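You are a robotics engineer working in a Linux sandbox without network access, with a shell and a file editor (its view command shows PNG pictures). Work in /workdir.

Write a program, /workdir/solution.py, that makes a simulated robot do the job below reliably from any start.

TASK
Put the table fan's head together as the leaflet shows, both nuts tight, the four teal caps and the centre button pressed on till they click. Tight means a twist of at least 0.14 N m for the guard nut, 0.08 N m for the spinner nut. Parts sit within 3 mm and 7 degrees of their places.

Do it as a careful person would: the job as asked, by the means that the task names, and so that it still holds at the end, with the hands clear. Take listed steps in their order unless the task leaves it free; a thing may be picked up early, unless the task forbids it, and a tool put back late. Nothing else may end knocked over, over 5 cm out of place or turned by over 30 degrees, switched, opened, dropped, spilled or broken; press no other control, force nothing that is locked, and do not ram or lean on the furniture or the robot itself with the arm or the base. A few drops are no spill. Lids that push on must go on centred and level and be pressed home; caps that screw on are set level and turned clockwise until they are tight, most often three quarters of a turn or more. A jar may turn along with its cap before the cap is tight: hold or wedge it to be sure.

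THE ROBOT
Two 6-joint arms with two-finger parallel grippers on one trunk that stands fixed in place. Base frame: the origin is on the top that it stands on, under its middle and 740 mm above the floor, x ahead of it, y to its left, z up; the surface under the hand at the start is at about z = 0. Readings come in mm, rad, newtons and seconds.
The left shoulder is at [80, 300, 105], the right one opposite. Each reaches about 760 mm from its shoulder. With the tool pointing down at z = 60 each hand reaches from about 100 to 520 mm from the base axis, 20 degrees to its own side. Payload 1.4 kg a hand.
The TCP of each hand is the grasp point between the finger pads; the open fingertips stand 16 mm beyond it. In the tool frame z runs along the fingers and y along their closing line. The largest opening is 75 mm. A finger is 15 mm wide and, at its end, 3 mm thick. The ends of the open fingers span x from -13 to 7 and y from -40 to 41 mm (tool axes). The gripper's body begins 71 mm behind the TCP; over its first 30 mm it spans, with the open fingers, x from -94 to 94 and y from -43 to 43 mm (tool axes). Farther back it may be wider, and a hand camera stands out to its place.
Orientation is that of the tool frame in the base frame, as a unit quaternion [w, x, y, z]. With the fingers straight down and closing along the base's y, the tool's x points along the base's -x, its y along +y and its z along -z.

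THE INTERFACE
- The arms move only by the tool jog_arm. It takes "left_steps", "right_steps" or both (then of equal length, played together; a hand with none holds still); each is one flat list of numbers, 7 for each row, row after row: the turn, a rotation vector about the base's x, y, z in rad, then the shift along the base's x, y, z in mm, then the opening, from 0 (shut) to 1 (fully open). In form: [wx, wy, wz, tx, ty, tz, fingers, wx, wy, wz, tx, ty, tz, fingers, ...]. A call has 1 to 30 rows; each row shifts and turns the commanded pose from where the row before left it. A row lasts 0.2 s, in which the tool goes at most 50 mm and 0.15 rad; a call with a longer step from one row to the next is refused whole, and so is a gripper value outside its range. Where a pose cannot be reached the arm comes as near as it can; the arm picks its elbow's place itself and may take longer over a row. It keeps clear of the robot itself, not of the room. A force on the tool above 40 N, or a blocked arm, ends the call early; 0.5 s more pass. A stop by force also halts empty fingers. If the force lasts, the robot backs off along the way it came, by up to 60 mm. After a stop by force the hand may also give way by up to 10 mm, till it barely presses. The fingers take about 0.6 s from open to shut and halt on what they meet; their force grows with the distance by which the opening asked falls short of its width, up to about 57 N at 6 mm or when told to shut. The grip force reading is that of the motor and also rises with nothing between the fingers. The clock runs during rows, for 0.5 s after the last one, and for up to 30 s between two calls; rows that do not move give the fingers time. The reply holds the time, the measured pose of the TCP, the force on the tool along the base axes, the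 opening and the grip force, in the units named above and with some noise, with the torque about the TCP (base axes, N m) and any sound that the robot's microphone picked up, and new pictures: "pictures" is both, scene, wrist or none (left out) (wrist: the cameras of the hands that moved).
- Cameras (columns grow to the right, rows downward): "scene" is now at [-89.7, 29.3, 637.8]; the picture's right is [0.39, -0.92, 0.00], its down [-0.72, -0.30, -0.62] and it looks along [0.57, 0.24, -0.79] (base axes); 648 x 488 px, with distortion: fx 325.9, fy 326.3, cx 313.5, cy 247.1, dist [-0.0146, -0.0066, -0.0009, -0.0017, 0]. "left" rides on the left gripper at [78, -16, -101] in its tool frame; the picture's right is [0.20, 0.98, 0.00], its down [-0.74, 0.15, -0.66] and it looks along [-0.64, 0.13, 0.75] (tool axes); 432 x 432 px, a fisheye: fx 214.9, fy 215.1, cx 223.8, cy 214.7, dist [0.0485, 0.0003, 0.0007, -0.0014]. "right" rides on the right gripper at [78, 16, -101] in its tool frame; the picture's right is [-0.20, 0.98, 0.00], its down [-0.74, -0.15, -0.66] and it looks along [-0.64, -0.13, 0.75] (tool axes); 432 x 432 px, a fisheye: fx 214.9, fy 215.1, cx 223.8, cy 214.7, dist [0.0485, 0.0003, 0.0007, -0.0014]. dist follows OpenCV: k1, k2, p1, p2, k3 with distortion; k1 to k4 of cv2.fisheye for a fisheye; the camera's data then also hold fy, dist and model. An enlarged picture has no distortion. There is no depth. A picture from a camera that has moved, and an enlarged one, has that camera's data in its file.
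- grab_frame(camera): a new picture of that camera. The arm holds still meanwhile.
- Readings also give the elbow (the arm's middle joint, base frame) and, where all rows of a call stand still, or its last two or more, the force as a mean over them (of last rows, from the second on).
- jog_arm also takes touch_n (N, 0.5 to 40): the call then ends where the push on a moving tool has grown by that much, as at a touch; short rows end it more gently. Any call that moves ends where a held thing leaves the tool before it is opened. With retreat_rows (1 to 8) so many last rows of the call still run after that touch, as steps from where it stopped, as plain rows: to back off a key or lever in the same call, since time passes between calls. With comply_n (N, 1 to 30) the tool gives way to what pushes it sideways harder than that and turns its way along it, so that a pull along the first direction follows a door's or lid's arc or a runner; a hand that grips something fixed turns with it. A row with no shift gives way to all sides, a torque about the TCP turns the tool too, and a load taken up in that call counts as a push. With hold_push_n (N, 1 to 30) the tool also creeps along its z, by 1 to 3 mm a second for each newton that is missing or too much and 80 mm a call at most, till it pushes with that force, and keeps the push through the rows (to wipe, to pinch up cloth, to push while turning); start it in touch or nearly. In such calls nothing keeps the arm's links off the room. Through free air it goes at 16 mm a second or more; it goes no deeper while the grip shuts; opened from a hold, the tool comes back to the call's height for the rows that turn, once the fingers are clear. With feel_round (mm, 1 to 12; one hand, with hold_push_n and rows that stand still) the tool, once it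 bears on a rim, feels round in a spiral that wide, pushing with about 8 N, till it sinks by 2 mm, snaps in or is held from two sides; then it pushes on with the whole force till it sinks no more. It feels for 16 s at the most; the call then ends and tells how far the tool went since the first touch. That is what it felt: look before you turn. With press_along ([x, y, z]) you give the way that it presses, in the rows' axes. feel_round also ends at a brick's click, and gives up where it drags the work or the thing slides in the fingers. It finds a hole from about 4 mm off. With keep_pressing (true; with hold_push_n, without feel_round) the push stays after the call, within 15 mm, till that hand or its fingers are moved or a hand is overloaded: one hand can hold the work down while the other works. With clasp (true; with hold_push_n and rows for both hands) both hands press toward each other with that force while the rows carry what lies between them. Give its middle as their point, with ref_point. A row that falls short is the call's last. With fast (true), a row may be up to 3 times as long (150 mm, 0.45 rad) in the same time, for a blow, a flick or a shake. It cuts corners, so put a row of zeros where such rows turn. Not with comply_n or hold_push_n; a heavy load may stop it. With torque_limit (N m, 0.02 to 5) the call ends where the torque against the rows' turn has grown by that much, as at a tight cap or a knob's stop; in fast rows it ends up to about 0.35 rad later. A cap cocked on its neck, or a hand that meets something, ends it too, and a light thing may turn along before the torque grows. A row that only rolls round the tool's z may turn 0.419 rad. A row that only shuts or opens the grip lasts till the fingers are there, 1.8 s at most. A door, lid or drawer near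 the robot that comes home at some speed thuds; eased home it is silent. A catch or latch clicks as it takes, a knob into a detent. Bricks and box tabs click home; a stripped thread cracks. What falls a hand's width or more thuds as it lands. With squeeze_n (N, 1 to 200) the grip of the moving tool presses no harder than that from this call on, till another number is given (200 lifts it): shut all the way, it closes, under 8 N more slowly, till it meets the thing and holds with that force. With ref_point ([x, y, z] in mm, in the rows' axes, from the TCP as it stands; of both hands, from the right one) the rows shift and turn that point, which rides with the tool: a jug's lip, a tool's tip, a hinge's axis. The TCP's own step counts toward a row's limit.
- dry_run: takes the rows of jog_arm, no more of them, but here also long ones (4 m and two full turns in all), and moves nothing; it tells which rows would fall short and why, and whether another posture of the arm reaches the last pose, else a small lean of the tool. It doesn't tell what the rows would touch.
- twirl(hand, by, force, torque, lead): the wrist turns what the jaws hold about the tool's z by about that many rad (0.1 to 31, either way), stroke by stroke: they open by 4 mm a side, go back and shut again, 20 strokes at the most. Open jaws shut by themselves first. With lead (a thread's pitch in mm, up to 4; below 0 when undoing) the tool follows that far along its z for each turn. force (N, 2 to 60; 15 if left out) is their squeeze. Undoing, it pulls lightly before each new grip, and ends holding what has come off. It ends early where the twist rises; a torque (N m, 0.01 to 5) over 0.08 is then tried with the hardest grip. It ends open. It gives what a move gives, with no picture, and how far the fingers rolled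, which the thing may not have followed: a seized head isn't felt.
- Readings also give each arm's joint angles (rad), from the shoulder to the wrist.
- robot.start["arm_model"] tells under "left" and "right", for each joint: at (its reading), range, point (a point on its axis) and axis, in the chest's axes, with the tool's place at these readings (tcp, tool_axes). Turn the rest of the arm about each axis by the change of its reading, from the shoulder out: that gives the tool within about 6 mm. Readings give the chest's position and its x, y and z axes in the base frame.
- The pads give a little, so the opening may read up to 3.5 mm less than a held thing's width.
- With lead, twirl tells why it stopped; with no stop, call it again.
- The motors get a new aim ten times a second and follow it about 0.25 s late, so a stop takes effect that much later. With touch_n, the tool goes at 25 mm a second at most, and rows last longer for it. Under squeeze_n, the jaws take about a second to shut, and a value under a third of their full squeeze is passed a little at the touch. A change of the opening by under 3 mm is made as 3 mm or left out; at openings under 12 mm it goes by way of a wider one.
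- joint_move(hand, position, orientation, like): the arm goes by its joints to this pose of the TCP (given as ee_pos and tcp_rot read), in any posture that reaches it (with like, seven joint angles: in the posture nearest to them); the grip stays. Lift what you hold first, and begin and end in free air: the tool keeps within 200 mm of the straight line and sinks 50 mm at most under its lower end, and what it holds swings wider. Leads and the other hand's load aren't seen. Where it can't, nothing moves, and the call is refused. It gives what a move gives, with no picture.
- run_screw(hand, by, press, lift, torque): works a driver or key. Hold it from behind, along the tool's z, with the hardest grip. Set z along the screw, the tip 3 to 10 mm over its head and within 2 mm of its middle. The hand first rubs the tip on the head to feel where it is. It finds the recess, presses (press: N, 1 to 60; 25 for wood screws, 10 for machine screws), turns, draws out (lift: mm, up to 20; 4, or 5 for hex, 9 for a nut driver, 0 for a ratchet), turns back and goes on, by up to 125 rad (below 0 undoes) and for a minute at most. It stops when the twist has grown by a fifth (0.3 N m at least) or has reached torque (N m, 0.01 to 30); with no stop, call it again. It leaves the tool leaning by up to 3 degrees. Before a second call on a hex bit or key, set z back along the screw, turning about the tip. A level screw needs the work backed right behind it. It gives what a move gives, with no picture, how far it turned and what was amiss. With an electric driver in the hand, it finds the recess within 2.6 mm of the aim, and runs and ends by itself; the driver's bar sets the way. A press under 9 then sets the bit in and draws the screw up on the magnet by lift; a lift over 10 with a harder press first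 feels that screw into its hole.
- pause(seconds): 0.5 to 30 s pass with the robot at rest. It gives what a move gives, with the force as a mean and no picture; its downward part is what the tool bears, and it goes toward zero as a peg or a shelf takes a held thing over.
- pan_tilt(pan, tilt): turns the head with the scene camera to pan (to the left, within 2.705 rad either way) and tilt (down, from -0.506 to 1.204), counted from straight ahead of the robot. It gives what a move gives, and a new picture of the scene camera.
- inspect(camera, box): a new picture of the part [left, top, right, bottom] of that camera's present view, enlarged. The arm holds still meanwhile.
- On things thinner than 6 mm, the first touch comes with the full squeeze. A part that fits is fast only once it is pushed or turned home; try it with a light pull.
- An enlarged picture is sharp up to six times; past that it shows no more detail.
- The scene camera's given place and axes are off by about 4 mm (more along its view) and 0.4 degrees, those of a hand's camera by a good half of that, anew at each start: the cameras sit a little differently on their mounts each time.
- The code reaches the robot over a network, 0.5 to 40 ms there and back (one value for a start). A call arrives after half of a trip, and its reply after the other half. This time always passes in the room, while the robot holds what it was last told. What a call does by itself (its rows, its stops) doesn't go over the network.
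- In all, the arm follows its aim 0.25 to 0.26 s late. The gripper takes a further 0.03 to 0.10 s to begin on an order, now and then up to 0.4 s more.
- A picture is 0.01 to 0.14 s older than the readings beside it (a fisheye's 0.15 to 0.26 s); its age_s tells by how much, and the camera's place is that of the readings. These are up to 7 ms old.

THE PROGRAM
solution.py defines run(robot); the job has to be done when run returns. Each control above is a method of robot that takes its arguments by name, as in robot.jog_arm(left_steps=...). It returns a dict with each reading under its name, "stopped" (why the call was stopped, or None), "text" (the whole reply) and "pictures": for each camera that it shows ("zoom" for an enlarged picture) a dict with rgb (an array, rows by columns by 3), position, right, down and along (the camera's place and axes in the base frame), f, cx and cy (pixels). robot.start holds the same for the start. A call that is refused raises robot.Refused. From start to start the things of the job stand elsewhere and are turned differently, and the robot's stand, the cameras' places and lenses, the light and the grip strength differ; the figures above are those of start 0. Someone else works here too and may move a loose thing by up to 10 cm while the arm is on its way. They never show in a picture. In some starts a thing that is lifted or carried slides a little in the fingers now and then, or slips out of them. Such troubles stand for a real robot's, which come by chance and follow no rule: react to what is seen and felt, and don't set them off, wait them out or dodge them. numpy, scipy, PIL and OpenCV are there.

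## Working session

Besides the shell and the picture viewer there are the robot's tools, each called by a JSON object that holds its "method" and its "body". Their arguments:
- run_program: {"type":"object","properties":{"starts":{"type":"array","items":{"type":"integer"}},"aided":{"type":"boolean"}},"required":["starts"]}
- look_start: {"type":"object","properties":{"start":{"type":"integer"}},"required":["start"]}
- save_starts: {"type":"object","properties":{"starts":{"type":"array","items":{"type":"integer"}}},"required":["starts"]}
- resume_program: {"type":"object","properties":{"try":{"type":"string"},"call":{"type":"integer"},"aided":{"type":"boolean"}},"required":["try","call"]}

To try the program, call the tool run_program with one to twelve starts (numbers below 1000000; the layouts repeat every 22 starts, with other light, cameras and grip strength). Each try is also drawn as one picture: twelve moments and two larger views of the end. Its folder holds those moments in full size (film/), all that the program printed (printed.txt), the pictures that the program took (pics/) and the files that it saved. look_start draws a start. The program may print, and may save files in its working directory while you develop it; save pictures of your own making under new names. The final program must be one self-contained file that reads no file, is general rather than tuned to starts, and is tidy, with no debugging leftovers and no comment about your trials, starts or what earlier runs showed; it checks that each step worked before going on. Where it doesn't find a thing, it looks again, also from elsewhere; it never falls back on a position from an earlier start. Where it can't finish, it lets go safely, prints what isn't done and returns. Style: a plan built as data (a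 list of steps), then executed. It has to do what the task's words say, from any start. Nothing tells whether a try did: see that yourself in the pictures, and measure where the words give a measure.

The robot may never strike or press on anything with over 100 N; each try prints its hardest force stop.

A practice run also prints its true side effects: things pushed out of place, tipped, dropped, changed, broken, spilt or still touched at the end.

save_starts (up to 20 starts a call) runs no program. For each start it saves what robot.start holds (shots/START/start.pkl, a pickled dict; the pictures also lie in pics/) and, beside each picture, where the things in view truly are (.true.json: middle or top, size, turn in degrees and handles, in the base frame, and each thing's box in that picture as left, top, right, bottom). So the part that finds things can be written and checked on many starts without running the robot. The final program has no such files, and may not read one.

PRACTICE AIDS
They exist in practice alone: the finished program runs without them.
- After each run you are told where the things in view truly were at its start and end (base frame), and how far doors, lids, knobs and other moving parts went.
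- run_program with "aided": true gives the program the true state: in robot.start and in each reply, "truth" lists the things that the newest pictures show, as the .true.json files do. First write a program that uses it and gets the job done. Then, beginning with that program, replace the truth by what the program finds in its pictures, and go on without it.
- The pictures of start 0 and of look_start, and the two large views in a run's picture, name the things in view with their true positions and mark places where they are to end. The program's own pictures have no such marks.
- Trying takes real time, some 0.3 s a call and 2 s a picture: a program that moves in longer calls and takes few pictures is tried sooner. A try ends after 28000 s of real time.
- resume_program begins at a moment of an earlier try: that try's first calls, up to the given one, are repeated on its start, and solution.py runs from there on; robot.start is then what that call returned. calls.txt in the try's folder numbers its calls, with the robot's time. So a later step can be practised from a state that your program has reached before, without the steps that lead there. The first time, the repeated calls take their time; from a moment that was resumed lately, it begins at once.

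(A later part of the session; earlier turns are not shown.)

```bash
cd /workdir/dev; wc -l *.py; cat mk.sh; cat a_geom.py b_mesh.py
```

```text
    97 a_geom.py
    87 b_mesh.py
    98 base.py
   220 c_view.py
    43 cal1.py
    29 cal2.py
     4 cal3.py
    77 d_parts.py
    27 e1.py
    19 e2.py
    30 e3.py
    15 e4.py
   114 e_arm.py
    18 f1.py
    41 f2.py
    45 f3.py
    30 f4.py
    13 f5.py
    20 f6.py
    22 f7.py
    42 f8.py
    16 f9.py
   142 f_hand.py
    95 g_room.py
   124 h_bench.py
   164 i_grip.py
    40 kin.py
    11 mont.py
    18 reach.py
    12 reach2.py
    17 t1.py
    55 tools.py
    21 x1.py
    18 x2.py
    48 x_debug.py
  1872 total
#!/bin/sh
cd /workdir/dev; cat [a-n]_*.py x_debug.py "$@" > ../solution.py; python -c "import ast;ast.parse(open('/workdir/solution.py').read())"
"""Puts the head of a table fan together with the left arm and its hand camera.

Lengths are in mm and angles in rad; a pose is a 4 x 4 matrix.
"""
import math

import cv2
import numpy as np
from scipy.spatial.transform import Rotation

DEG = math.pi / 180
UP = np.array([0.0, 0.0, 1.0])


# ---------------------------------------------------------------- geometry

def skew(v):
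    return np.array([[0, -v[2], v[1]], [v[2], 0, -v[0]], [-v[1], v[0], 0]], float)


def turn(v):
    """Rotation matrix of a rotation vector."""
    angle = math.sqrt(v[0] ** 2 + v[1] ** 2 + v[2] ** 2)
    if angle < 1e-12:
        return np.eye(3)
    k = skew(v) / angle
    return np.eye(3) + math.sin(angle) * k + (1 - math.cos(angle)) * k @ k


def turn_of(rot):
    """Rotation vector of a rotation matrix."""
    v = np.array([rot[2, 1] - rot[1, 2], rot[0, 2] - rot[2, 0], rot[1, 0] - rot[0, 1]]) / 2
    sin, cos = np.linalg.norm(v), (rot[0, 0] + rot[1, 1] + rot[2, 2] - 1) / 2
    if cos < -0.9:
        return Rotation.from_matrix(rot[:3, :3]).as_rotvec()
    return v if sin < 1e-9 else v * math.atan2(sin, cos) / sin


def pose(place=(0, 0, 0), rot=None):
    out = np.eye(4)
    out[:3, 3] = place
    if rot is not None:
        out[:3, :3] = rot
    return out


def upright(place, yaw=0.0):
    return pose(place, turn([0, 0, yaw]))


def inverse(t):
    return pose(-t[:3, :3].T @ t[:3, 3], t[:3, :3].T)


def carry(t, points):
    return np.asarray(points, float) @ t[:3, :3].T + t[:3, 3]


def nudged(t, step):
    """The pose shifted by step[:3] and turned about its own origin by step[3:], in outer axes."""
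    return pose(t[:3, 3] + step[:3], turn(step[3:]) @ t[:3, :3])


def shifted(t, by):
    return pose(t[:3, 3] + by, t[:3, :3])


def gap(a, b):
    """The step that nudges pose b to pose a."""
    return np.r_[a[:3, 3] - b[:3, 3], turn_of(a[:3, :3] @ b[:3, :3].T)]


def yaw_of(t):
    return math.atan2(t[1, 0] - t[0, 1], t[0, 0] + t[1, 1])


def tilt_of(t):
    return math.acos(min(1.0, t[2, 2]))


def wrap(angle, period=2 * math.pi):
    return (angle + period / 2) % period - period / 2


def heading(angle):
    return np.array([math.cos(angle), math.sin(angle), 0.0])


def leaning(azimuth, lean):
    """Tool axes with a level closing line and the fingers leaning from straight down toward the azimuth."""
    return turn([0, 0, azimuth]) @ turn([0, -lean, 0]) @ np.diag([-1.0, 1.0, -1.0])



def rotation_of(axes):
    """The rotation nearest to the one whose x, y and z axes are listed."""
    return Rotation.from_matrix(np.array(axes, float).T).as_matrix()

# ---------------------------------------------------------------- shapes

class Mesh:
    """Skins of quads, each stretched over a stack of rings that run anticlockwise.

    tone is the way in which the thing's colour mostly differs from what lies behind it.
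    """

    def __init__(self, *stacks, tone=(0, 0, 0)):
        self.tone = np.array(tone, float)
        points, quads, edges, count, faces = [], [], [], 0, 0
        for rings in stacks:
            rings = np.asarray(rings, float)
            m, n = rings.shape[:2]
            at = count + np.arange(m * n).reshape(m, n)
            face = faces + np.arange((m - 1) * n).reshape(m - 1, n)
            after, before = np.roll(at, -1, 1), np.roll(face, 1, 1)
            quads.append(np.stack([at[:-1], after[:-1], after[1:], at[1:]], -1).reshape(-1, 4))
            edges.append(np.stack([at[:-1], at[1:], before, face], -1).reshape(-1, 4))
            edges.append(np.stack([at[1:-1], after[1:-1], face[:-1], face[1:]], -1).reshape(-1, 4))
            if np.allclose(rings[0], rings[-1]):
                edges.append(np.stack([at[0], after[0], face[-1], face[0]], -1))
            points.append(rings.reshape(-1, 3))
            count, faces = count + m * n, faces + face.size
        self.points, self.quads, self.edges = np.vstack(points), np.vstack(quads), np.vstack(edges)
        corner = self.points[self.quads]
        normal = np.cross(corner[:, 2] - corner[:, 0], corner[:, 3] - corner[:, 1])
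        self.normals = normal / np.maximum(np.linalg.norm(normal, axis=1, keepdims=True), 1e-9)
        self.sharp = (self.normals[self.edges[:, 2]] * self.normals[self.edges[:, 3]]).sum(1) < 0.85

    def facing(self, eye):
        return ((eye - self.points[self.quads[:, 0]]) * self.normals).sum(1) > 1e-6

    def contour(self, eye, spacing):
        """Samples on the outlines and creases that face the eye: both ends, the share between, an outline's way out."""
        front = self.facing(eye)
        a, b = front[self.edges[:, 2]], front[self.edges[:, 3]]
        drawn = (a != b) | (a & self.sharp)
        ends = self.edges[drawn, :2]
        out = (self.normals[self.edges[drawn, 2:]].sum(1) * (a != b)[drawn, None])
        ray = self.points[ends] - eye
        ray /= np.linalg.norm(ray, axis=2, keepdims=True)
        run = np.r_[0, np.cumsum(np.linalg.norm(ray[:, 1] - ray[:, 0], axis=1))]
        marks = np.arange(spacing / 2, run[-1], spacing)
        k = np.searchsorted(run, marks) - 1
        return ends[k], (marks - run[k]) / (run[k + 1] - run[k]), out[k]

    def hides(self, eye, points, slack=0.4):
        """Which of the points lie behind this mesh."""
        front = self.facing(eye)
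        corner, normal = self.points[self.quads[front]] - eye, self.normals[front]
        ray = (points - eye).astype(np.float32)
        inside = np.ones((len(ray), len(corner)), bool)
        for k in range(4):
            inside &= ray @ np.cross(corner[:, k], corner[:, k - 1]).T.astype(np.float32) >= 0
        i, j = np.nonzero(inside)
        share = (corner[j, 0] * normal[j]).sum(1) / np.minimum((ray[i] * normal[j]).sum(1), -1e-9)
        hidden = np.zeros(len(ray), bool)
        hidden[i[(1 - share) * np.linalg.norm(ray[i], axis=1) > slack]] = True
        return hidden


def lathe(profile, sides=24, at=(0, 0), phase=0.0):
    """Rings of a round body; the profile (radius, height) runs from the foot outward and up."""
    angle = phase + np.arange(sides) * 2 * math.pi / sides
    return [np.c_[at[0] + r * np.cos(angle), at[1] + r * np.sin(angle), np.full(sides, z)] for r, z in profile]


def square(profile, corner=0.0, steps=1):
    """Rings of a square body with the profile (half width, height) and rounded corners."""
    rings, widest = [], max(half for half, _ in profile)
    for half, z in profile:
        radius = max(0.0, corner - (widest - half))
        angle = np.array([(k + (j / (steps - 1) if steps > 1 else 0.5)) * math.pi / 2
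                          for k in range(4) for j in range(steps)])
        sign = np.repeat([[1, 1], [-1, 1], [-1, -1], [1, -1]], steps, 0)
        rings.append(np.c_[sign * (half - radius) + radius * np.c_[np.cos(angle), np.sin(angle)], np.full(len(angle), z)])
    return rings


def lobed(profile, lobes=10, sides=60):
    """Rings of a knurled body with the profile (radius, depth of the grooves, height)."""
    angle = np.arange(sides) * 2 * math.pi / sides
    groove = (1 - np.cos(lobes * angle)) / 2
    return [np.c_[(r - depth * groove) * np.cos(angle), (r - depth * groove) * np.sin(angle), np.full(sides, z)]
            for r, depth, z in profile]
```

```bash
cd /workdir/dev; cat c_view.py d_parts.py
```

```text
# ---------------------------------------------------------------- pictures

class View:
    """A picture with its lens and the camera's pose."""

    def __init__(self, picture, camera):
        self.rgb, self.camera = np.asarray(picture["rgb"]), camera
        self.focal = np.array([picture["f"], picture.get("fy", picture["f"])], float)
        self.middle = np.array([picture["cx"], picture["cy"]], float)
        self.fisheye = list(picture["dist"]) if picture.get("model") == "fisheye" else None
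        self.size = np.array(self.rgb.shape[1::-1])
        self._slopes, self.edge_maps = None, {}

    @property
    def eye(self):
        return self.camera[:3, 3]

    def pixels(self, points):
        local = (np.asarray(points, float) - self.eye) @ self.camera[:3, :3]
        flat, depth = local[..., :2], local[..., 2:]
        if self.fisheye is None:
            return self.middle + self.focal * flat / np.maximum(depth, 1e-3)
        off = np.maximum(np.linalg.norm(flat, axis=-1, keepdims=True), 1e-9)
        return self.middle + self.focal * flat / off * self._bent(np.minimum(np.arctan2(off, depth), 1.6))

    def _bent(self, angle):
        return angle * (1 + sum(k * angle ** (2 * i + 2) for i, k in enumerate(self.fisheye)))

    def rays(self, pixels):
        flat = (np.asarray(pixels, float) - self.middle) / self.focal
        off = np.maximum(np.linalg.norm(flat, axis=-1, keepdims=True), 1e-9)
        table = np.linspace(0, 1.6, 400)
        angle = np.arctan(off) if self.fisheye is None else np.interp(off, self._bent(table), table)
        return np.concatenate([flat / off * np.sin(angle), np.cos(angle)], -1) @ self.camera[:3, :3].T

    def on_level(self, pixels, z):
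        ray = self.rays(pixels)
        return self.eye + ray * (z - self.eye[2]) / np.minimum(ray[..., 2:], -1e-3)

    def shows(self, pixels, border=3):
        inside = ((pixels >= border) & (pixels <= self.size - 1 - border)).all(-1)
        if self.fisheye is not None:
            inside &= np.linalg.norm(pixels - self.middle, axis=-1) < 1.08 * self.focal[0]
        return inside

    def scale(self, point):
        """Pixels per mm at the point."""
        ray = point - self.eye
        a = np.cross(ray, self.camera[:3, 1])
        b = np.cross(ray, a)
        u = self.pixels([point, point + a / np.linalg.norm(a), point + b / np.linalg.norm(b)])
        return math.sqrt(abs(np.linalg.det(u[1:] - u[0])))

    @property
    def slopes(self):
        """Slopes of the colours along the columns and the rows, and a gain that lifts those in dark places."""
        if self._slopes is None:
            level = cv2.GaussianBlur(self.rgb.astype(np.float32), (0, 0), 0.9)
            light = cv2.GaussianBlur(level.mean(2), (0, 0), 2.0) + 6
            gain = 25 / (light * np.percentile(light, 60))
            self._slopes = [cv2.Sobel(level, cv2.CV_32F, *order, ksize=3) / 8 for order in ((1, 0), (0, 1))] + [gain]
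        return self._slopes


def sample(image, pixels):
    pixels = np.asarray(pixels, np.float32)
    return cv2.remap(image, pixels[..., 0], pixels[..., 1], cv2.INTER_LINEAR)


class Contour:
    """The visible edges of a posed mesh in a view, as samples with their normals in the picture."""

    def __init__(self, view, mesh, at, screens=(), pitch=5.0):
        eye = carry(inverse(at), view.eye)
        middle = mesh.points.mean(0)
        spacing = pitch / view.scale(carry(at, middle)) / np.linalg.norm(middle - eye)
        ends, share, out = mesh.contour(eye, spacing)
        a, b = mesh.points[ends[:, 0]], mesh.points[ends[:, 1]]
        local = a + (b - a) * share[:, None]
        world = carry(at, local)
        pixels = view.pixels(world)
        keep = view.shows(pixels)
        keep[keep] = ~mesh.hides(eye, local[keep])
        for other, there in screens:
            back = inverse(there)
            keep[keep] = ~other.hides(carry(back, view.eye), carry(back, world[keep]), -1.0)
        along = view.pixels(carry(at, local + (b - a) * 0.01)) - pixels
        along /= np.maximum(np.linalg.norm(along, axis=1, keepdims=True), 1e-12)
        normals = along @ [[0, 1], [-1, 0]]
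        outward = np.sign(((view.pixels(carry(at, local + out * 0.01)) - pixels) * normals).sum(1))
        self.ends, self.share, self.local, self.pixels = ends[keep], share[keep], local[keep], pixels[keep]
        self.normals = (normals * np.where(outward < 0, -1, 1)[:, None])[keep]
        self.outline, self.tone = (out.any(1) & mesh.tone.any())[keep], mesh.tone

    def __len__(self):
        return len(self.pixels)


def edge_strength(across, along):
    """How clear an edge is, 0 to 1, from the squared slopes across and along it."""
    power = np.maximum(across - 2.5 * along, 0)
    return power / (power + 0.06)


def nearest_edges(view, contour, reach):
    """For each sample the offset along its normal to the likeliest edge, and how clear that is."""
    offsets = np.arange(-reach - 0.5, reach + 0.6, 0.5)
    n = contour.normals[:, None]
    spots = contour.pixels[:, None] + n * offsets[:, None]
    gx, gy, gain = (sample(slope, spots) for slope in view.slopes)
    change = gx * n[..., :1] + gy * n[..., 1:]
    across = (change ** 2).sum(-1)
    along = ((gy * n[..., :1] - gx * n[..., 1:]) ** 2).sum(-1)
    peak = (across[:, 1:-1] >= across[:, :-2]) & (across[:, 1:-1] > across[:, 2:])
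    fitting = np.where(contour.outline[:, None] & (change @ contour.tone > 0), 0.3, 1.0)
    clear = (edge_strength(across * gain, along * gain) * fitting)[:, 1:-1] * peak
    best = np.argmax(clear * np.exp(-(offsets[1:-1] / reach) ** 2), 1)
    row = np.arange(len(best))
    before, top, after = (np.sqrt(across[row, best + k]) for k in range(3))
    fine = np.clip(0.5 * (before - after) / np.minimum(before - 2 * top + after, -1e-9), -0.5, 0.5)
    return offsets[best + 1] + 0.5 * fine, clear[row, best]


def best_shift(view, contour, reach):
    """The shift of the contour in the picture, within reach, that lays it on the most edges, and its score."""
    step = max(1, int(round(reach / 14)))
    span, margin = int(reach // step), 14 * step + 8
    key = (step, tuple(contour.tone))
    if key not in view.edge_maps:
        gx, gy, gain = view.slopes
        xx, xy, yy = ((a * b).sum(-1) * gain for a, b in ((gx, gx), (gx, gy), (gy, gy)))
        tx, ty = gx @ contour.tone, gy @ contour.tone
        maps = {}
        for kind in range(12):
            c, s = math.cos(kind * math.pi / 12), math.sin(kind * math.pi / 12)
            across = c * c * xx + 2 * c * s * xy + s * s * yy
            clear = edge_strength(across, xx + yy - across)
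            rising = c * tx + s * ty > 0
            for name, share in (((kind, False), 1.0), ((kind, True), 1 - 0.7 * rising), ((kind + 12, True), 0.3 + 0.7 * rising)):
                wide = cv2.dilate((clear * share).astype(np.float32), np.ones((step | 1, step | 1), np.uint8))
                maps[name] = np.pad(cv2.GaussianBlur(wide, (0, 0), 0.6 * step), margin)
            maps[kind + 12, False] = maps[kind, False]
        view.edge_maps[key] = maps
    kinds = np.rint(np.arctan2(contour.normals[:, 1], contour.normals[:, 0]) * 12 / math.pi).astype(int) % 24
    corners = np.rint(contour.pixels).astype(int) + margin - span * step
    wide = 2 * span * step + 1
    score = np.zeros((2 * span + 1,) * 2, np.float32)
    for kind, outline, (x, y) in zip(kinds, contour.outline, corners):
        score += view.edge_maps[key][kind, bool(outline)][y:y + wide:step, x:x + wide:step]
    y, x = np.unravel_index(np.argmax(score), score.shape)
    return np.array([x - span, y - span]) * step, score[y, x] / (len(contour) + 10)


class Fit:
    """A pose found in pictures: its information matrix and the share of the contour that lies on edges."""

    def __init__(self, at, information, quality, count):
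        self.at, self.information, self.quality, self.count = at, information, quality, count


def refine(views, mesh, at, prior, sigma, screens=(), reaches=(6, 4, 2.5, 2)):
    """Lays the mesh on the edges of the views; sigma says how far the pose may lie from the prior one."""
    stiff = np.diag(1 / np.asarray(sigma, float) ** 2)
    information, quality, count = np.zeros((6, 6)), 0.0, 0
    for reach in reaches:
        found = []
        for view in views:
            contour = Contour(view, mesh, at, screens)
            if len(contour) > 3:
                offset, clear = nearest_edges(view, contour, reach)
                found.append((view, contour, (contour.pixels * contour.normals).sum(1) + offset, clear))
        if not found:
            break
        clear = np.concatenate([f[3] for f in found])

        def misses(t):
            return np.concatenate([(v.pixels(carry(t, c.local)) * c.normals).sum(1) - aim for v, c, aim, _ in found])

        miss = misses(at)
        tiny = np.diag([1e-2] * 3 + [1e-4] * 3)
        slope = np.stack([(misses(nudged(at, d)) - miss) / d.max() for d in tiny], 1)
        for width in (1.0, 0.7, 0.5, 0.4):
            weight = clear / (1 + (miss / (width * reach)) ** 2) ** 2
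            information = slope.T @ (slope * weight[:, None]) / 4
            step = np.linalg.solve(information + stiff, stiff @ gap(prior, at) - slope.T @ (weight * miss) / 4)
            at = nudged(at, step)
            miss = misses(at)
        quality, count = float(np.mean((clear > 0.25) & (np.abs(miss) < 1.2))), len(miss)
    return Fit(at, information, quality, count)


def slide(view, mesh, at, reach, screens, level):
    """The pose moved across the view, by up to reach pixels, onto the most edges, and its score."""
    contour = Contour(view, mesh, at, screens, 7.0)
    if len(contour) < 8:
        return at, 0.0
    shift, score = best_shift(view, contour, reach)
    point = carry(at, contour.local.mean(0))
    pixel = view.pixels(point) + shift
    if level:
        return shifted(at, view.on_level(pixel, point[2]) - point), score
    ray = (point - view.eye) / np.linalg.norm(point - view.eye)
    swing = turn(np.cross(ray, view.rays(pixel)))
    return pose(view.eye - swing @ view.eye, swing) @ at, score


def locate(view, mesh, guesses, reach, sigma, screens=(), level=False, keep=3):
    """Finds the mesh within reach (mm) of one of the guessed poses; with level, it slides at the guess's height."""
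    span = int(np.clip(reach * view.scale(carry(guesses[0], mesh.points.mean(0))), 3, 110))
    starts = []
    for guess in guesses:
        at, score = slide(view, mesh, guess, span, screens, level)
        if span > 24:
            at, score = slide(view, mesh, at, 22, screens, level)
        starts.append((score, at, guess))
    starts.sort(key=lambda start: -start[0])
    fits = [refine([view], mesh, at, guess, sigma, screens, (8, 6, 4, 3, 2)) for _, at, guess in starts[:keep]]
    return max(fits, key=lambda fit: fit.quality)



# ---------------------------------------------------------------- the parts, each about the middle of its foot

WHITE, BLACK = (1, 1, 1), (-1, -1, -1)
PIN_CIRCLE = 91.0
PIN_PLACES = [PIN_CIRCLE * heading((k + 0.5) * math.pi / 2) for k in range(4)]
BLADE = np.array([(14.1, -4.9, 3.0), (39.4, -17.5, 1.4), (54.2, -16.5, 2.4), (63.4, -6.4, 4.8), (66.1, 12.7, 8.5),
                  (59.9, 29.9, 12.6), (48.7, 41.0, 15.5), (38.4, 41.7, 16.8), (29.4, 32.2, 15.8), (21.3, 17.8, 13.5),
                  (12.8, 8.6, 11.1)])


def housing_mesh():
    body = square([(0, 0), (32, 0), (32, 59)], 11.7, 4) + square([(29.5, 62), (0, 62)], 11.5, 4)
    return Mesh(body, square([(12, 62), (12, 64.5), (0, 64.5)]), lathe([(10, 64.5), (10, 77), (0, 77)]),
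                lathe([(3, 77), (3, 114), (2, 115), (0, 115)], 16), square([(44.5, 0), (44.5, 30), (32.3, 30), (32.3, 0)]))


def rear_guard_mesh():
    rim = lathe([(27, 0), (27, 3)])
    hole = [np.c_[12.4 * ring[:, :2] / np.abs(ring[:, :2]).max(1, keepdims=True), ring[:, 2]] for ring in rim]
    pins = [lathe([(0, 31), (8, 31), (8, 34), (3, 34), (3, 47), (2, 48), (0, 48)], 16, at) for at in PIN_PLACES]
    return Mesh(lathe([(79, 24), (81, 24), (81, 34), (79, 34), (79, 24)], 32), [hole[0], *rim, hole[1], hole[0]], *pins, tone=WHITE)


def front_guard_mesh():
    hub = lathe([(6.2, 33), (22, 33), (22, 41), (21, 42), (7.2, 42), (6.2, 41), (6.2, 33)])
    eyes = [lathe([(3.4, 0), (8, 0), (8, 3), (3.4, 3), (3.4, 0)], 16, at) for at in PIN_PLACES]
    return Mesh(lathe([(79, 0), (81, 0), (81, 10), (79, 10), (79, 0)], 32), hub, *eyes, tone=WHITE)


def propeller_mesh():
    middle, thick = np.tile(BLADE.mean(0), (len(BLADE), 1)), 1.6 * UP
    blades = [[carry(upright((0, 0, 0), k * 120 * DEG), ring) for ring in (middle - thick, BLADE - thick, BLADE, middle)]
              for k in range(3)]
    return Mesh(lathe([(3.2, 0), (15, 0), (15, 19.2), (14.2, 20), (3.2, 20), (3.2, 0)]), *blades, tone=(-1, 0, 1))


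def finger_mesh(width):
    """Both fingers in the tool's frame, from sections (z, least and greatest x, inner and outer y)."""
    sections = [(-58, -95, 8.7, 2.9, 2.9), (-58, -95, 8.7, 2.9, 25), (-28, -40.6, 8.2, 1.4, 13.2), (-12.8, -27.5, 8, 0, 7.2),
                (15, -5.4, 7.5, 0, 2.8), (16, -4, 6.7, 0.1, 2.3), (16, 0, 0, 1, 1)]
    rings = np.array([[(x0, y0, z), (x1, y0, z), (x1, y1, z), (x0, y1, z)] for z, x0, x1, y0, y1 in sections]) + [0, width / 2, 0]
    return Mesh(rings, rings[:, ::-1] * [1, -1, 1], tone=BLACK)


class Kind:
    """A sort of part. Its bulk is a list of upright rings (x, y, inner and outer radius, foot, top); it looks alike
    again after a turn by period."""

    def __init__(self, name, mesh, bulk, period=None):
        self.name, self.mesh, self.bulk, self.period = name, mesh, np.array(bulk, float), period
        self.height = self.bulk[:, 5].max()
        self.radius = (np.hypot(*self.bulk[:, :2].T) + self.bulk[:, 3]).max()


HOUSING = Kind("housing", housing_mesh(),
               [(0, 0, 0, 45, 0, 30), *[(x, y, 0, 15, 0, 30) for x in (-33, 33) for y in (-33, 33)], (0, 0, 0, 41, 0, 62),
                (0, 0, 0, 10, 0, 77), (0, 0, 0, 3, 0, 115)], 90 * DEG)
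REAR_GUARD = Kind("rear guard", rear_guard_mesh(),
                  [(0, 0, 0, 45, 0, 4), (0, 0, 45, 62, 2, 10), (0, 0, 62, 74, 7, 19), (0, 0, 74, 82, 14, 34),
                   *[(*at[:2], 0, 8, 30, 34) for at in PIN_PLACES], *[(*at[:2], 0, 3, 34, 48) for at in PIN_PLACES]], 90 * DEG)
FRONT_GUARD = Kind("front guard", front_guard_mesh(),
                   [(0, 0, 0, 22, 33, 42), (0, 0, 22, 45, 30, 37), (0, 0, 45, 62, 24, 34), (0, 0, 62, 74, 14, 28),
                    (0, 0, 74, 82, 0, 20), *[(*at[:2], 0, 8, 0, 3) for at in PIN_PLACES]], 90 * DEG)
PROPELLER = Kind("propeller", propeller_mesh(),
                 [(0, 0, 0, 15, 0, 20), *[(*carry(upright((0, 0, 0), k * 120 * DEG), (x, y, 0))[:2], 0, r, 0, top)
                                         for k in range(3) for x, y, r, top in ((45, 25, 18, 17), (48, 0, 19, 10), (22, 5, 11, 13))]],
                 120 * DEG)
GUARD_NUT = Kind("guard nut", Mesh(lobed([(10.6, 0, 0), (20, 1.4, 0), (20, 1.4, 11.1), (19.1, 1.4, 12), (10.6, 0, 12), (10.6, 0, 0)]),
                                   tone=(1, 0.3, 1)), [(0, 0, 10, 20, 0, 12)], 36 * DEG)
SPINNER_NUT = Kind("spinner nut", Mesh(lobed([(0, 0, 0), (13, 1, 0), (13, 1, 8.8), (12.4, 0, 8.81), (12.4, 0, 12.9), (8.4, 0, 17), (0, 0, 17)]),
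                                       tone=(1, 0, -1)), [(0, 0, 0, 13, 0, 17)], 36 * DEG)
SPACER = Kind("spacer", Mesh(lathe([(3.3, 0), (7.5, 0), (7.5, 10), (4.1, 10), (3.3, 9.2), (3.3, 0)]), tone=BLACK), [(0, 0, 0, 7.5, 0, 10)])
CAP = Kind("cap", Mesh(lathe([(0, 0), (7.5, 0), (7.5, 13), (6.5, 14), (0, 14)]), tone=(-1, 0.5, 0.5)), [(0, 0, 0, 7.5, 0, 14)])
BUTTON = Kind("button", Mesh(lathe([(0, 0), (6, 0), (6, 5.4), (17, 5.4), (17, 12), (15, 14), (0, 14)], 32), tone=(1, 0.5, -1)),
              [(0, 0, 0, 17, 0, 14)])
```

```bash
cd /workdir/dev; cat e_arm.py f_hand.py g_room.py
```

```text
# ---------------------------------------------------------------- the arm

class Arm:
    """The left arm's kinematics as read and as they truly are.

    fix holds what the readings miss: the joints' offsets, their sag under gravity, and the seats of the base and the hand.
    """

    SPREAD = np.r_[[0.05] * 6, [1e-6, 0.003, 0.003, 0.02, 0.02, 1e-6], 40, 40, 25, 0.02, 0.02, 0.15, [3] * 3, [0.008] * 3]
    LINK_MASSES = (0, 1.47, 0.98, 0.47, 0.4, 0.8)

    def __init__(self, start):
        model = start["arm_model"]["left"]
        chest = pose(start["chest position"], rotation_of(start["chest axes"]))
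        self.moving = [k for k, (low, high) in enumerate(model["range"]) if high > low]
        self.home, self.limits = np.array(model["at"])[self.moving], np.array(model["range"])[self.moving]
        self.pivots = carry(chest, np.array(model["point"])[self.moving])
        self.axes = np.array(model["axis"])[self.moving] @ chest[:3, :3].T
        self.axes /= np.linalg.norm(self.axes, axis=1, keepdims=True)
        self.tool = chest @ pose(model["tcp"], rotation_of(model["tool_axes"]))
        self.twists = np.zeros((6, 4, 4))
        for twist, axis, pivot in zip(self.twists, self.axes, self.pivots):
            twist[:3, :3], twist[:3, 3] = skew(axis), np.cross(pivot, axis)
        self.twists_twice = self.twists @ self.twists
        p = self.pivots
        self.mass_centres = np.array([p[0], (p[1] + p[2]) / 2, (p[2] + p[3]) / 2, (p[3] + p[4]) / 2,
                                      p[5] + 20 * self.axes[5], p[5] - 45 * self.axes[5]])
        self.fix, self.base_seat, self.hand_seat, self.sightings = np.zeros(24), np.eye(4), np.eye(4), []

    def links(self, joints):
        """How each link has moved from its home, and the joints' axes and pivots."""
        angle = (joints - self.home)[:, None, None]
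        links = np.eye(4) + np.sin(angle) * self.twists + (1 - np.cos(angle)) * self.twists_twice
        for k in range(1, 6):
            links[k] = links[k - 1] @ links[k]
        turns = links[:, :3, :3]
        return links, (turns @ self.axes[..., None])[..., 0], (turns @ self.pivots[..., None])[..., 0] + links[:, :3, 3]

    def read_pose(self, joints):
        return self.links(joints)[0][5] @ self.tool

    def loads(self, joints):
        """The torque of gravity about each joint, in N m."""
        links, axes, pivots = self.links(joints)
        centres = (links[:, :3, :3] @ self.mass_centres[..., None])[..., 0] + links[:, :3, 3]
        weights = 9.81e-3 * np.array(self.LINK_MASSES)
        levers = np.cumsum((weights[:, None] * centres)[::-1], 0)[::-1] - np.cumsum(weights[::-1])[::-1, None] * pivots
        return axes[:, 1] * levers[:, 0] - axes[:, 0] * levers[:, 1]

    def bend(self, joints):
        return self.fix[:6] + self.fix[6:12] * self.loads(joints)

    def true_pose(self, joints, read=None):
        """Where the tool truly is; read is its pose reading, which is finer than the joints' own."""
        bent = self.read_pose(joints + self.bend(joints))
        if read is not None:
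            bent = bent @ inverse(self.read_pose(joints)) @ read
        return self.base_seat @ bent @ self.hand_seat

    def solve(self, goal, joints, margin=0.0):
        """The joint readings near the given ones that truly put the tool at the goal, or None."""
        aim = inverse(self.base_seat) @ goal @ inverse(self.hand_seat)
        low, high = self.limits.T
        bend, lever = self.bend(joints), np.array([1, 1, 1, 200, 200, 200])
        for attempt in range(30):
            links, axes, pivots = self.links(joints + bend)
            here = links[5] @ self.tool
            miss = gap(aim, here) * lever
            if miss @ miss < 4e-4:
                bend, before = self.bend(joints), bend
                joints = joints + before - bend
                return joints if self.room(joints) >= margin else None
            slope = np.c_[np.cross(axes, here[:3, 3] - pivots), axes] * lever
            step = np.linalg.solve(slope @ slope.T + (1 + 0.02 * miss @ miss) * np.eye(6), slope @ miss)
            joints, before = np.clip(joints + step * min(1, 0.5 / np.abs(step).max()), low, high), joints
            if attempt > 3 and np.abs(joints - before).max() < 1e-4 * math.sqrt(miss @ miss):
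                break
        return None

    def room(self, joints):
        return min((joints - self.limits[:, 0]).min(), (self.limits[:, 1] - joints).min())

    def bearing(self, point):
        return math.atan2(point[1] - self.pivots[0, 1], point[0] - self.pivots[0, 0])

    def learn(self, joints, read, fit, known, axes=range(6)):
        """Refines fix by the sighting of a thing whose pose is known in the given ones of its six axes."""
        axes = list(axes)
        spread = np.linalg.inv(fit.information + np.diag([1e-3] * 3 + [10.0] * 3)) + np.diag([0.5] * 3 + [0.002] * 3) ** 2
        weight = np.linalg.inv(np.linalg.cholesky(spread[np.ix_(axes, axes)])) @ np.eye(6)[axes]
        self.sightings.append((joints, read, inverse(self.true_pose(joints, read)) @ fit.at, known, weight))
        for _ in range(3):
            normal, pull = np.diag(self.SPREAD ** -2.0), -self.fix / self.SPREAD ** 2
            for joints, read, seen, known, weight in self.sightings:
                tool = self.true_pose(joints, read)
                thing = tool @ seen
                _, axes, pivots = self.links(joints + self.bend(joints))
                axes, pivots = axes @ self.base_seat[:3, :3].T, carry(self.base_seat, pivots)
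                by_joint = np.c_[np.cross(axes, thing[:3, 3] - pivots), axes].T
                by_base = seat_slope(np.eye(3), thing[:3, 3] - self.base_seat[:3, 3])
                by_hand = seat_slope(tool[:3, :3], thing[:3, 3] - tool[:3, 3])
                slope = weight @ np.c_[by_joint, by_joint * self.loads(joints), by_base, by_hand]
                miss = weight @ gap(known, thing)
                trust = 1 / (1 + miss @ miss / 25) if len(self.sightings) > 6 else 1.0
                normal, pull = normal + trust * slope.T @ slope, pull + trust * slope.T @ miss
            self.fix = self.fix + np.linalg.solve(normal, pull)
            self.base_seat, self.hand_seat = nudged(np.eye(4), self.fix[12:18]), nudged(np.eye(4), self.fix[18:])


def seat_slope(axes, lever):
    """How a pose at the end of the lever follows small shifts and turns along the axes."""
    return np.block([[axes, -skew(lever) @ axes], [np.zeros((3, 3)), axes]])


# ---------------------------------------------------------------- the hand and its camera

FULL_OPENING = 75.0


class Trouble(Exception):
    """A move or a step has not gone as it should."""


def camera_of(picture):
    return pose(picture["position"], rotation_of([picture["right"], picture["down"], picture["along"]]))


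class Hand:
    """The left hand, moved and seen in true coordinates. Each move starts from the last reading."""

    def __init__(self, robot):
        self.robot, self.arm, self.opening = robot, Arm(robot.start), FULL_OPENING
        self.note(robot.start)
        self.rest()
        self.lens = robot.grab_frame(camera="left")["pictures"]["left"]
        self.mount = self.read_mount = inverse(self.read) @ camera_of(self.lens)

    def note(self, reply):
        w, x, y, z = reply["left_tcp_rot"]
        self.read = pose(reply["left_ee_pos"], Rotation.from_quat([x, y, z, w]).as_matrix())
        self.joints = np.array(reply["left_joint angles"])[self.arm.moving]
        self.force, self.moment = np.array(reply["left_force"]), np.array(reply["left_moment"])
        self.width, self.stopped, self.reply = reply["left_gripper_width"], reply["stopped"], reply
        self.resting = False

    def rest(self):
        """Waits till the arm stands still."""
        stopped = self.stopped
        for _ in range(0 if self.resting else 6):
            before = self.read
            self.note(self.robot.pause(seconds=0.5))
            if np.linalg.norm(gap(self.read, before)[:3]) < 0.35:
                break
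        self.resting, self.stopped = True, stopped

    @property
    def at(self):
        return self.arm.true_pose(self.joints, self.read)

    def here(self):
        """The joint readings, refined by the pose reading."""
        joints = self.arm.solve(self.at, self.joints, -1.0)
        return self.joints if joints is None else joints

    def rows(self, path, pace):
        """Rows for jog_arm along a path of joint readings; the tool goes at most pace mm in each."""
        poses = [self.arm.read_pose(path[0])]
        for start, end in zip(path, path[1:]):
            count = 1
            while True:
                part = [self.arm.read_pose(start + (end - start) * k / count) for k in range(count + 1)]
                steps = np.array([gap(b, a) for a, b in zip(part, part[1:])])
                excess = max(np.linalg.norm(steps[:, :3], axis=1).max() / pace, np.linalg.norm(steps[:, 3:], axis=1).max() / 0.14)
                if excess <= 1:
                    break
                count = max(count + 1, int(count * excess))
            poses += part[1:]
        return [gap(b, a) for a, b in zip(poses, poses[1:])]

    def flat(self, rows):
        return [float(value) for row in rows for value in (*row[3:], *row[:3], self.opening / FULL_OPENING)]

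    def jog(self, rows, **options):
        for first in range(0, len(rows), 30):
            self.note(self.robot.jog_arm(left_steps=self.flat(rows[first:first + 30]), **options))
            if self.stopped:
                break

    def chain(self, poses, joints=None):
        """The joint readings that lead from here through the poses, or None."""
        path = [self.here() if joints is None else joints]
        for goal in poses:
            path.append(self.arm.solve(goal, path[-1]))
            if path[-1] is None:
                return None
        return path

    def follow(self, poses, pace=20.0, **options):
        path = self.chain(poses)
        if path is None:
            raise Trouble("a pose is out of reach")
        self.jog(self.rows(path, pace), **options)

    def glide(self, goal, pace=20.0, **options):
        """Moves along a straight line."""
        self.follow(between(self.at, goal), pace, **options)

    def settle(self, goal, across=0.6, upright=1.2, tries=4):
        """Glides to the goal and corrects till the readings are that near to it."""
        for attempt in range(tries + 1):
            self.rest()
            miss = gap(goal, self.at)
            if math.hypot(*miss[:2]) < across and abs(miss[2]) < upright and np.linalg.norm(miss[3:]) < 0.7 * DEG:
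                break
            self.glide(goal if attempt == 0 else nudged(self.at, 0.8 * miss), 8.0)
            if self.stopped:
                break

    def set_fingers(self, opening, **options):
        self.opening = min(opening, FULL_OPENING)
        self.jog([np.zeros(6)], **options)

    def view_of(self, picture):
        read = camera_of(picture) @ inverse(self.read_mount)
        view = View(picture, self.arm.true_pose(self.joints, read) @ self.mount)
        view.joints, view.read = self.joints, read
        return view

    def frame(self):
        self.rest()
        return self.view_of(self.robot.grab_frame(camera="left")["pictures"]["left"])

    def zoom(self, points, border=4.0):
        """An enlarged view of the points and a border (mm) around them, or None if they are out of sight."""
        self.rest()
        wide = View(self.lens, self.at @ self.mount)
        pixels = wide.pixels(points)
        pixels = pixels[wide.shows(pixels)]
        if len(pixels) < 0.3 * len(points):
            return None
        middle = (pixels.min(0) + pixels.max(0)) / 2
        half = max(np.ptp(pixels, axis=0).max() / 2 + border * wide.scale(np.mean(points, 0)), 30)
        box = np.clip(np.r_[middle - half, middle + half], 0, np.tile(wide.size - 1, 2))
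        return self.view_of(self.robot.inspect(camera="left", box=[float(edge) for edge in box])["pictures"]["zoom"])

    def fingers(self):
        return finger_mesh(self.width), self.at


def between(start, goal, length=12.0, angle=0.1):
    """Poses along the straight line from start (left out) to goal."""
    step = gap(goal, start)
    count = math.ceil(max(np.linalg.norm(step[:3]) / length, np.linalg.norm(step[3:]) / angle, 1e-6))
    return [nudged(start, step * k / count) for k in range(1, count + 1)]


# ---------------------------------------------------------------- room for the hand

BOARD = 11.0
TIP = np.array([7.5, 0.0, 16.0])


class Part:
    """A thing on the board and where it was last seen."""

    def __init__(self, kind, at):
        self.kind, self.at = kind, at

    @property
    def place(self):
        return self.at[:3, 3]

    @property
    def screen(self):
        return self.kind.mesh, self.at

    @property
    def ball(self):
        return carry(self.at, UP * self.kind.height / 2), math.hypot(self.kind.radius, self.kind.height / 2)

    def rings(self):
        rings = self.kind.bulk.copy()
        feet = carry(self.at, rings[:, [0, 1, 4]])
        rings[:, 5] += feet[:, 2] - rings[:, 4]
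        rings[:, [0, 1, 4]] = feet
        return rings


def rings_of(parts):
    return np.vstack([part.rings() for part in parts] + [[(0, 0, 0, 0, -1e3, -1e3)]])


def clearance(points, rings, enough=30.0):
    """The least distance from the points to the rings, up to enough."""
    low, high = points.min(0) - enough, points.max(0) + enough
    rings = rings[(rings[:, :2] + rings[:, 3:4] > low[:2]).all(1) & (rings[:, :2] - rings[:, 3:4] < high[:2]).all(1) & (rings[:, 5] > low[2])]
    points = points[points[:, 2] < rings[:, 5].max(initial=-1e3) + enough]
    if not len(points):
        return enough
    off = np.hypot(points[:, :1] - rings[:, 0], points[:, 1:2] - rings[:, 1])
    beside = np.maximum(np.maximum(rings[:, 2] - off, off - rings[:, 3]), 0)
    above = np.maximum(np.maximum(rings[:, 4] - points[:, 2:], points[:, 2:] - rings[:, 5]), 0)
    return min(enough, math.sqrt((beside ** 2 + above ** 2).min()))


def strewn(corners, pitch):
    """Points over a quad, at most pitch apart."""
    a, b, c, d = corners
    u, v = (np.linspace(0, 1, 2 + int(max(np.linalg.norm(p), np.linalg.norm(q)) / pitch))
            for p, q in ((b - a, c - d), (d - a, c - b)))
    u, v = (grid.reshape(-1, 1) for grid in np.meshgrid(u, v))
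    return (a * (1 - u) + b * u) * (1 - v) + (d * (1 - u) + c * u) * v


def skin(mesh, pitch):
    points = np.vstack([strewn(corners, pitch) for corners in mesh.points[mesh.quads]])
    return points[np.unique(np.rint(points * 2 / pitch), axis=0, return_index=True)[1]]


def block(low, high):
    (x0, y0, z0), (x1, y1, z1) = low, high
    outline = np.array([(x0, y0), (x1, y0), (x1, y1), (x0, y1)], float)
    middle = np.tile(outline.mean(0), (4, 1))
    return [np.c_[ring, np.full(4, z)] for ring, z in ((middle, z0), (outline, z0), (outline, z1), (middle, z1))]


class HandBulk:
    """Points over the hand, in the tool's frame."""

    def __init__(self):
        camera = [carry(pose((84, -18, -110), turn([0, -42 * DEG, 0])), ring) for ring in block((-13, -14, -13), (13, 14, 13))]
        body = Mesh(block((-95, -45, -95), (10, 45, -62)), lathe([(30, -150), (30, -95)], 12, (-44, 0)),
                    lathe([(0, -215), (45, -215), (45, -150)], 12, (-44, 0)), block((-16, -22, -128), (70, 4, -108)), camera)
        self.body, self.fingers = skin(body, 14.0), skin(finger_mesh(0.02), 7.0)

    def points(self, opening):
        return np.vstack([self.body, self.fingers + np.sign(self.fingers[:, 1:2]) * [0, opening / 2, 0]])


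def gripping(point, azimuth, lean):
    """The tool's pose with the lowest corners of its fingertips to both sides of the point."""
    axes = leaning(azimuth, lean)
    return pose(point - axes @ TIP, axes)


def stance_of(tool):
    """The azimuth and the lean of a tool."""
    azimuth = math.atan2(-tool[0, 1], tool[1, 1])
    return azimuth, math.atan2(tool[:3, 2] @ heading(azimuth), -tool[2, 2])
```

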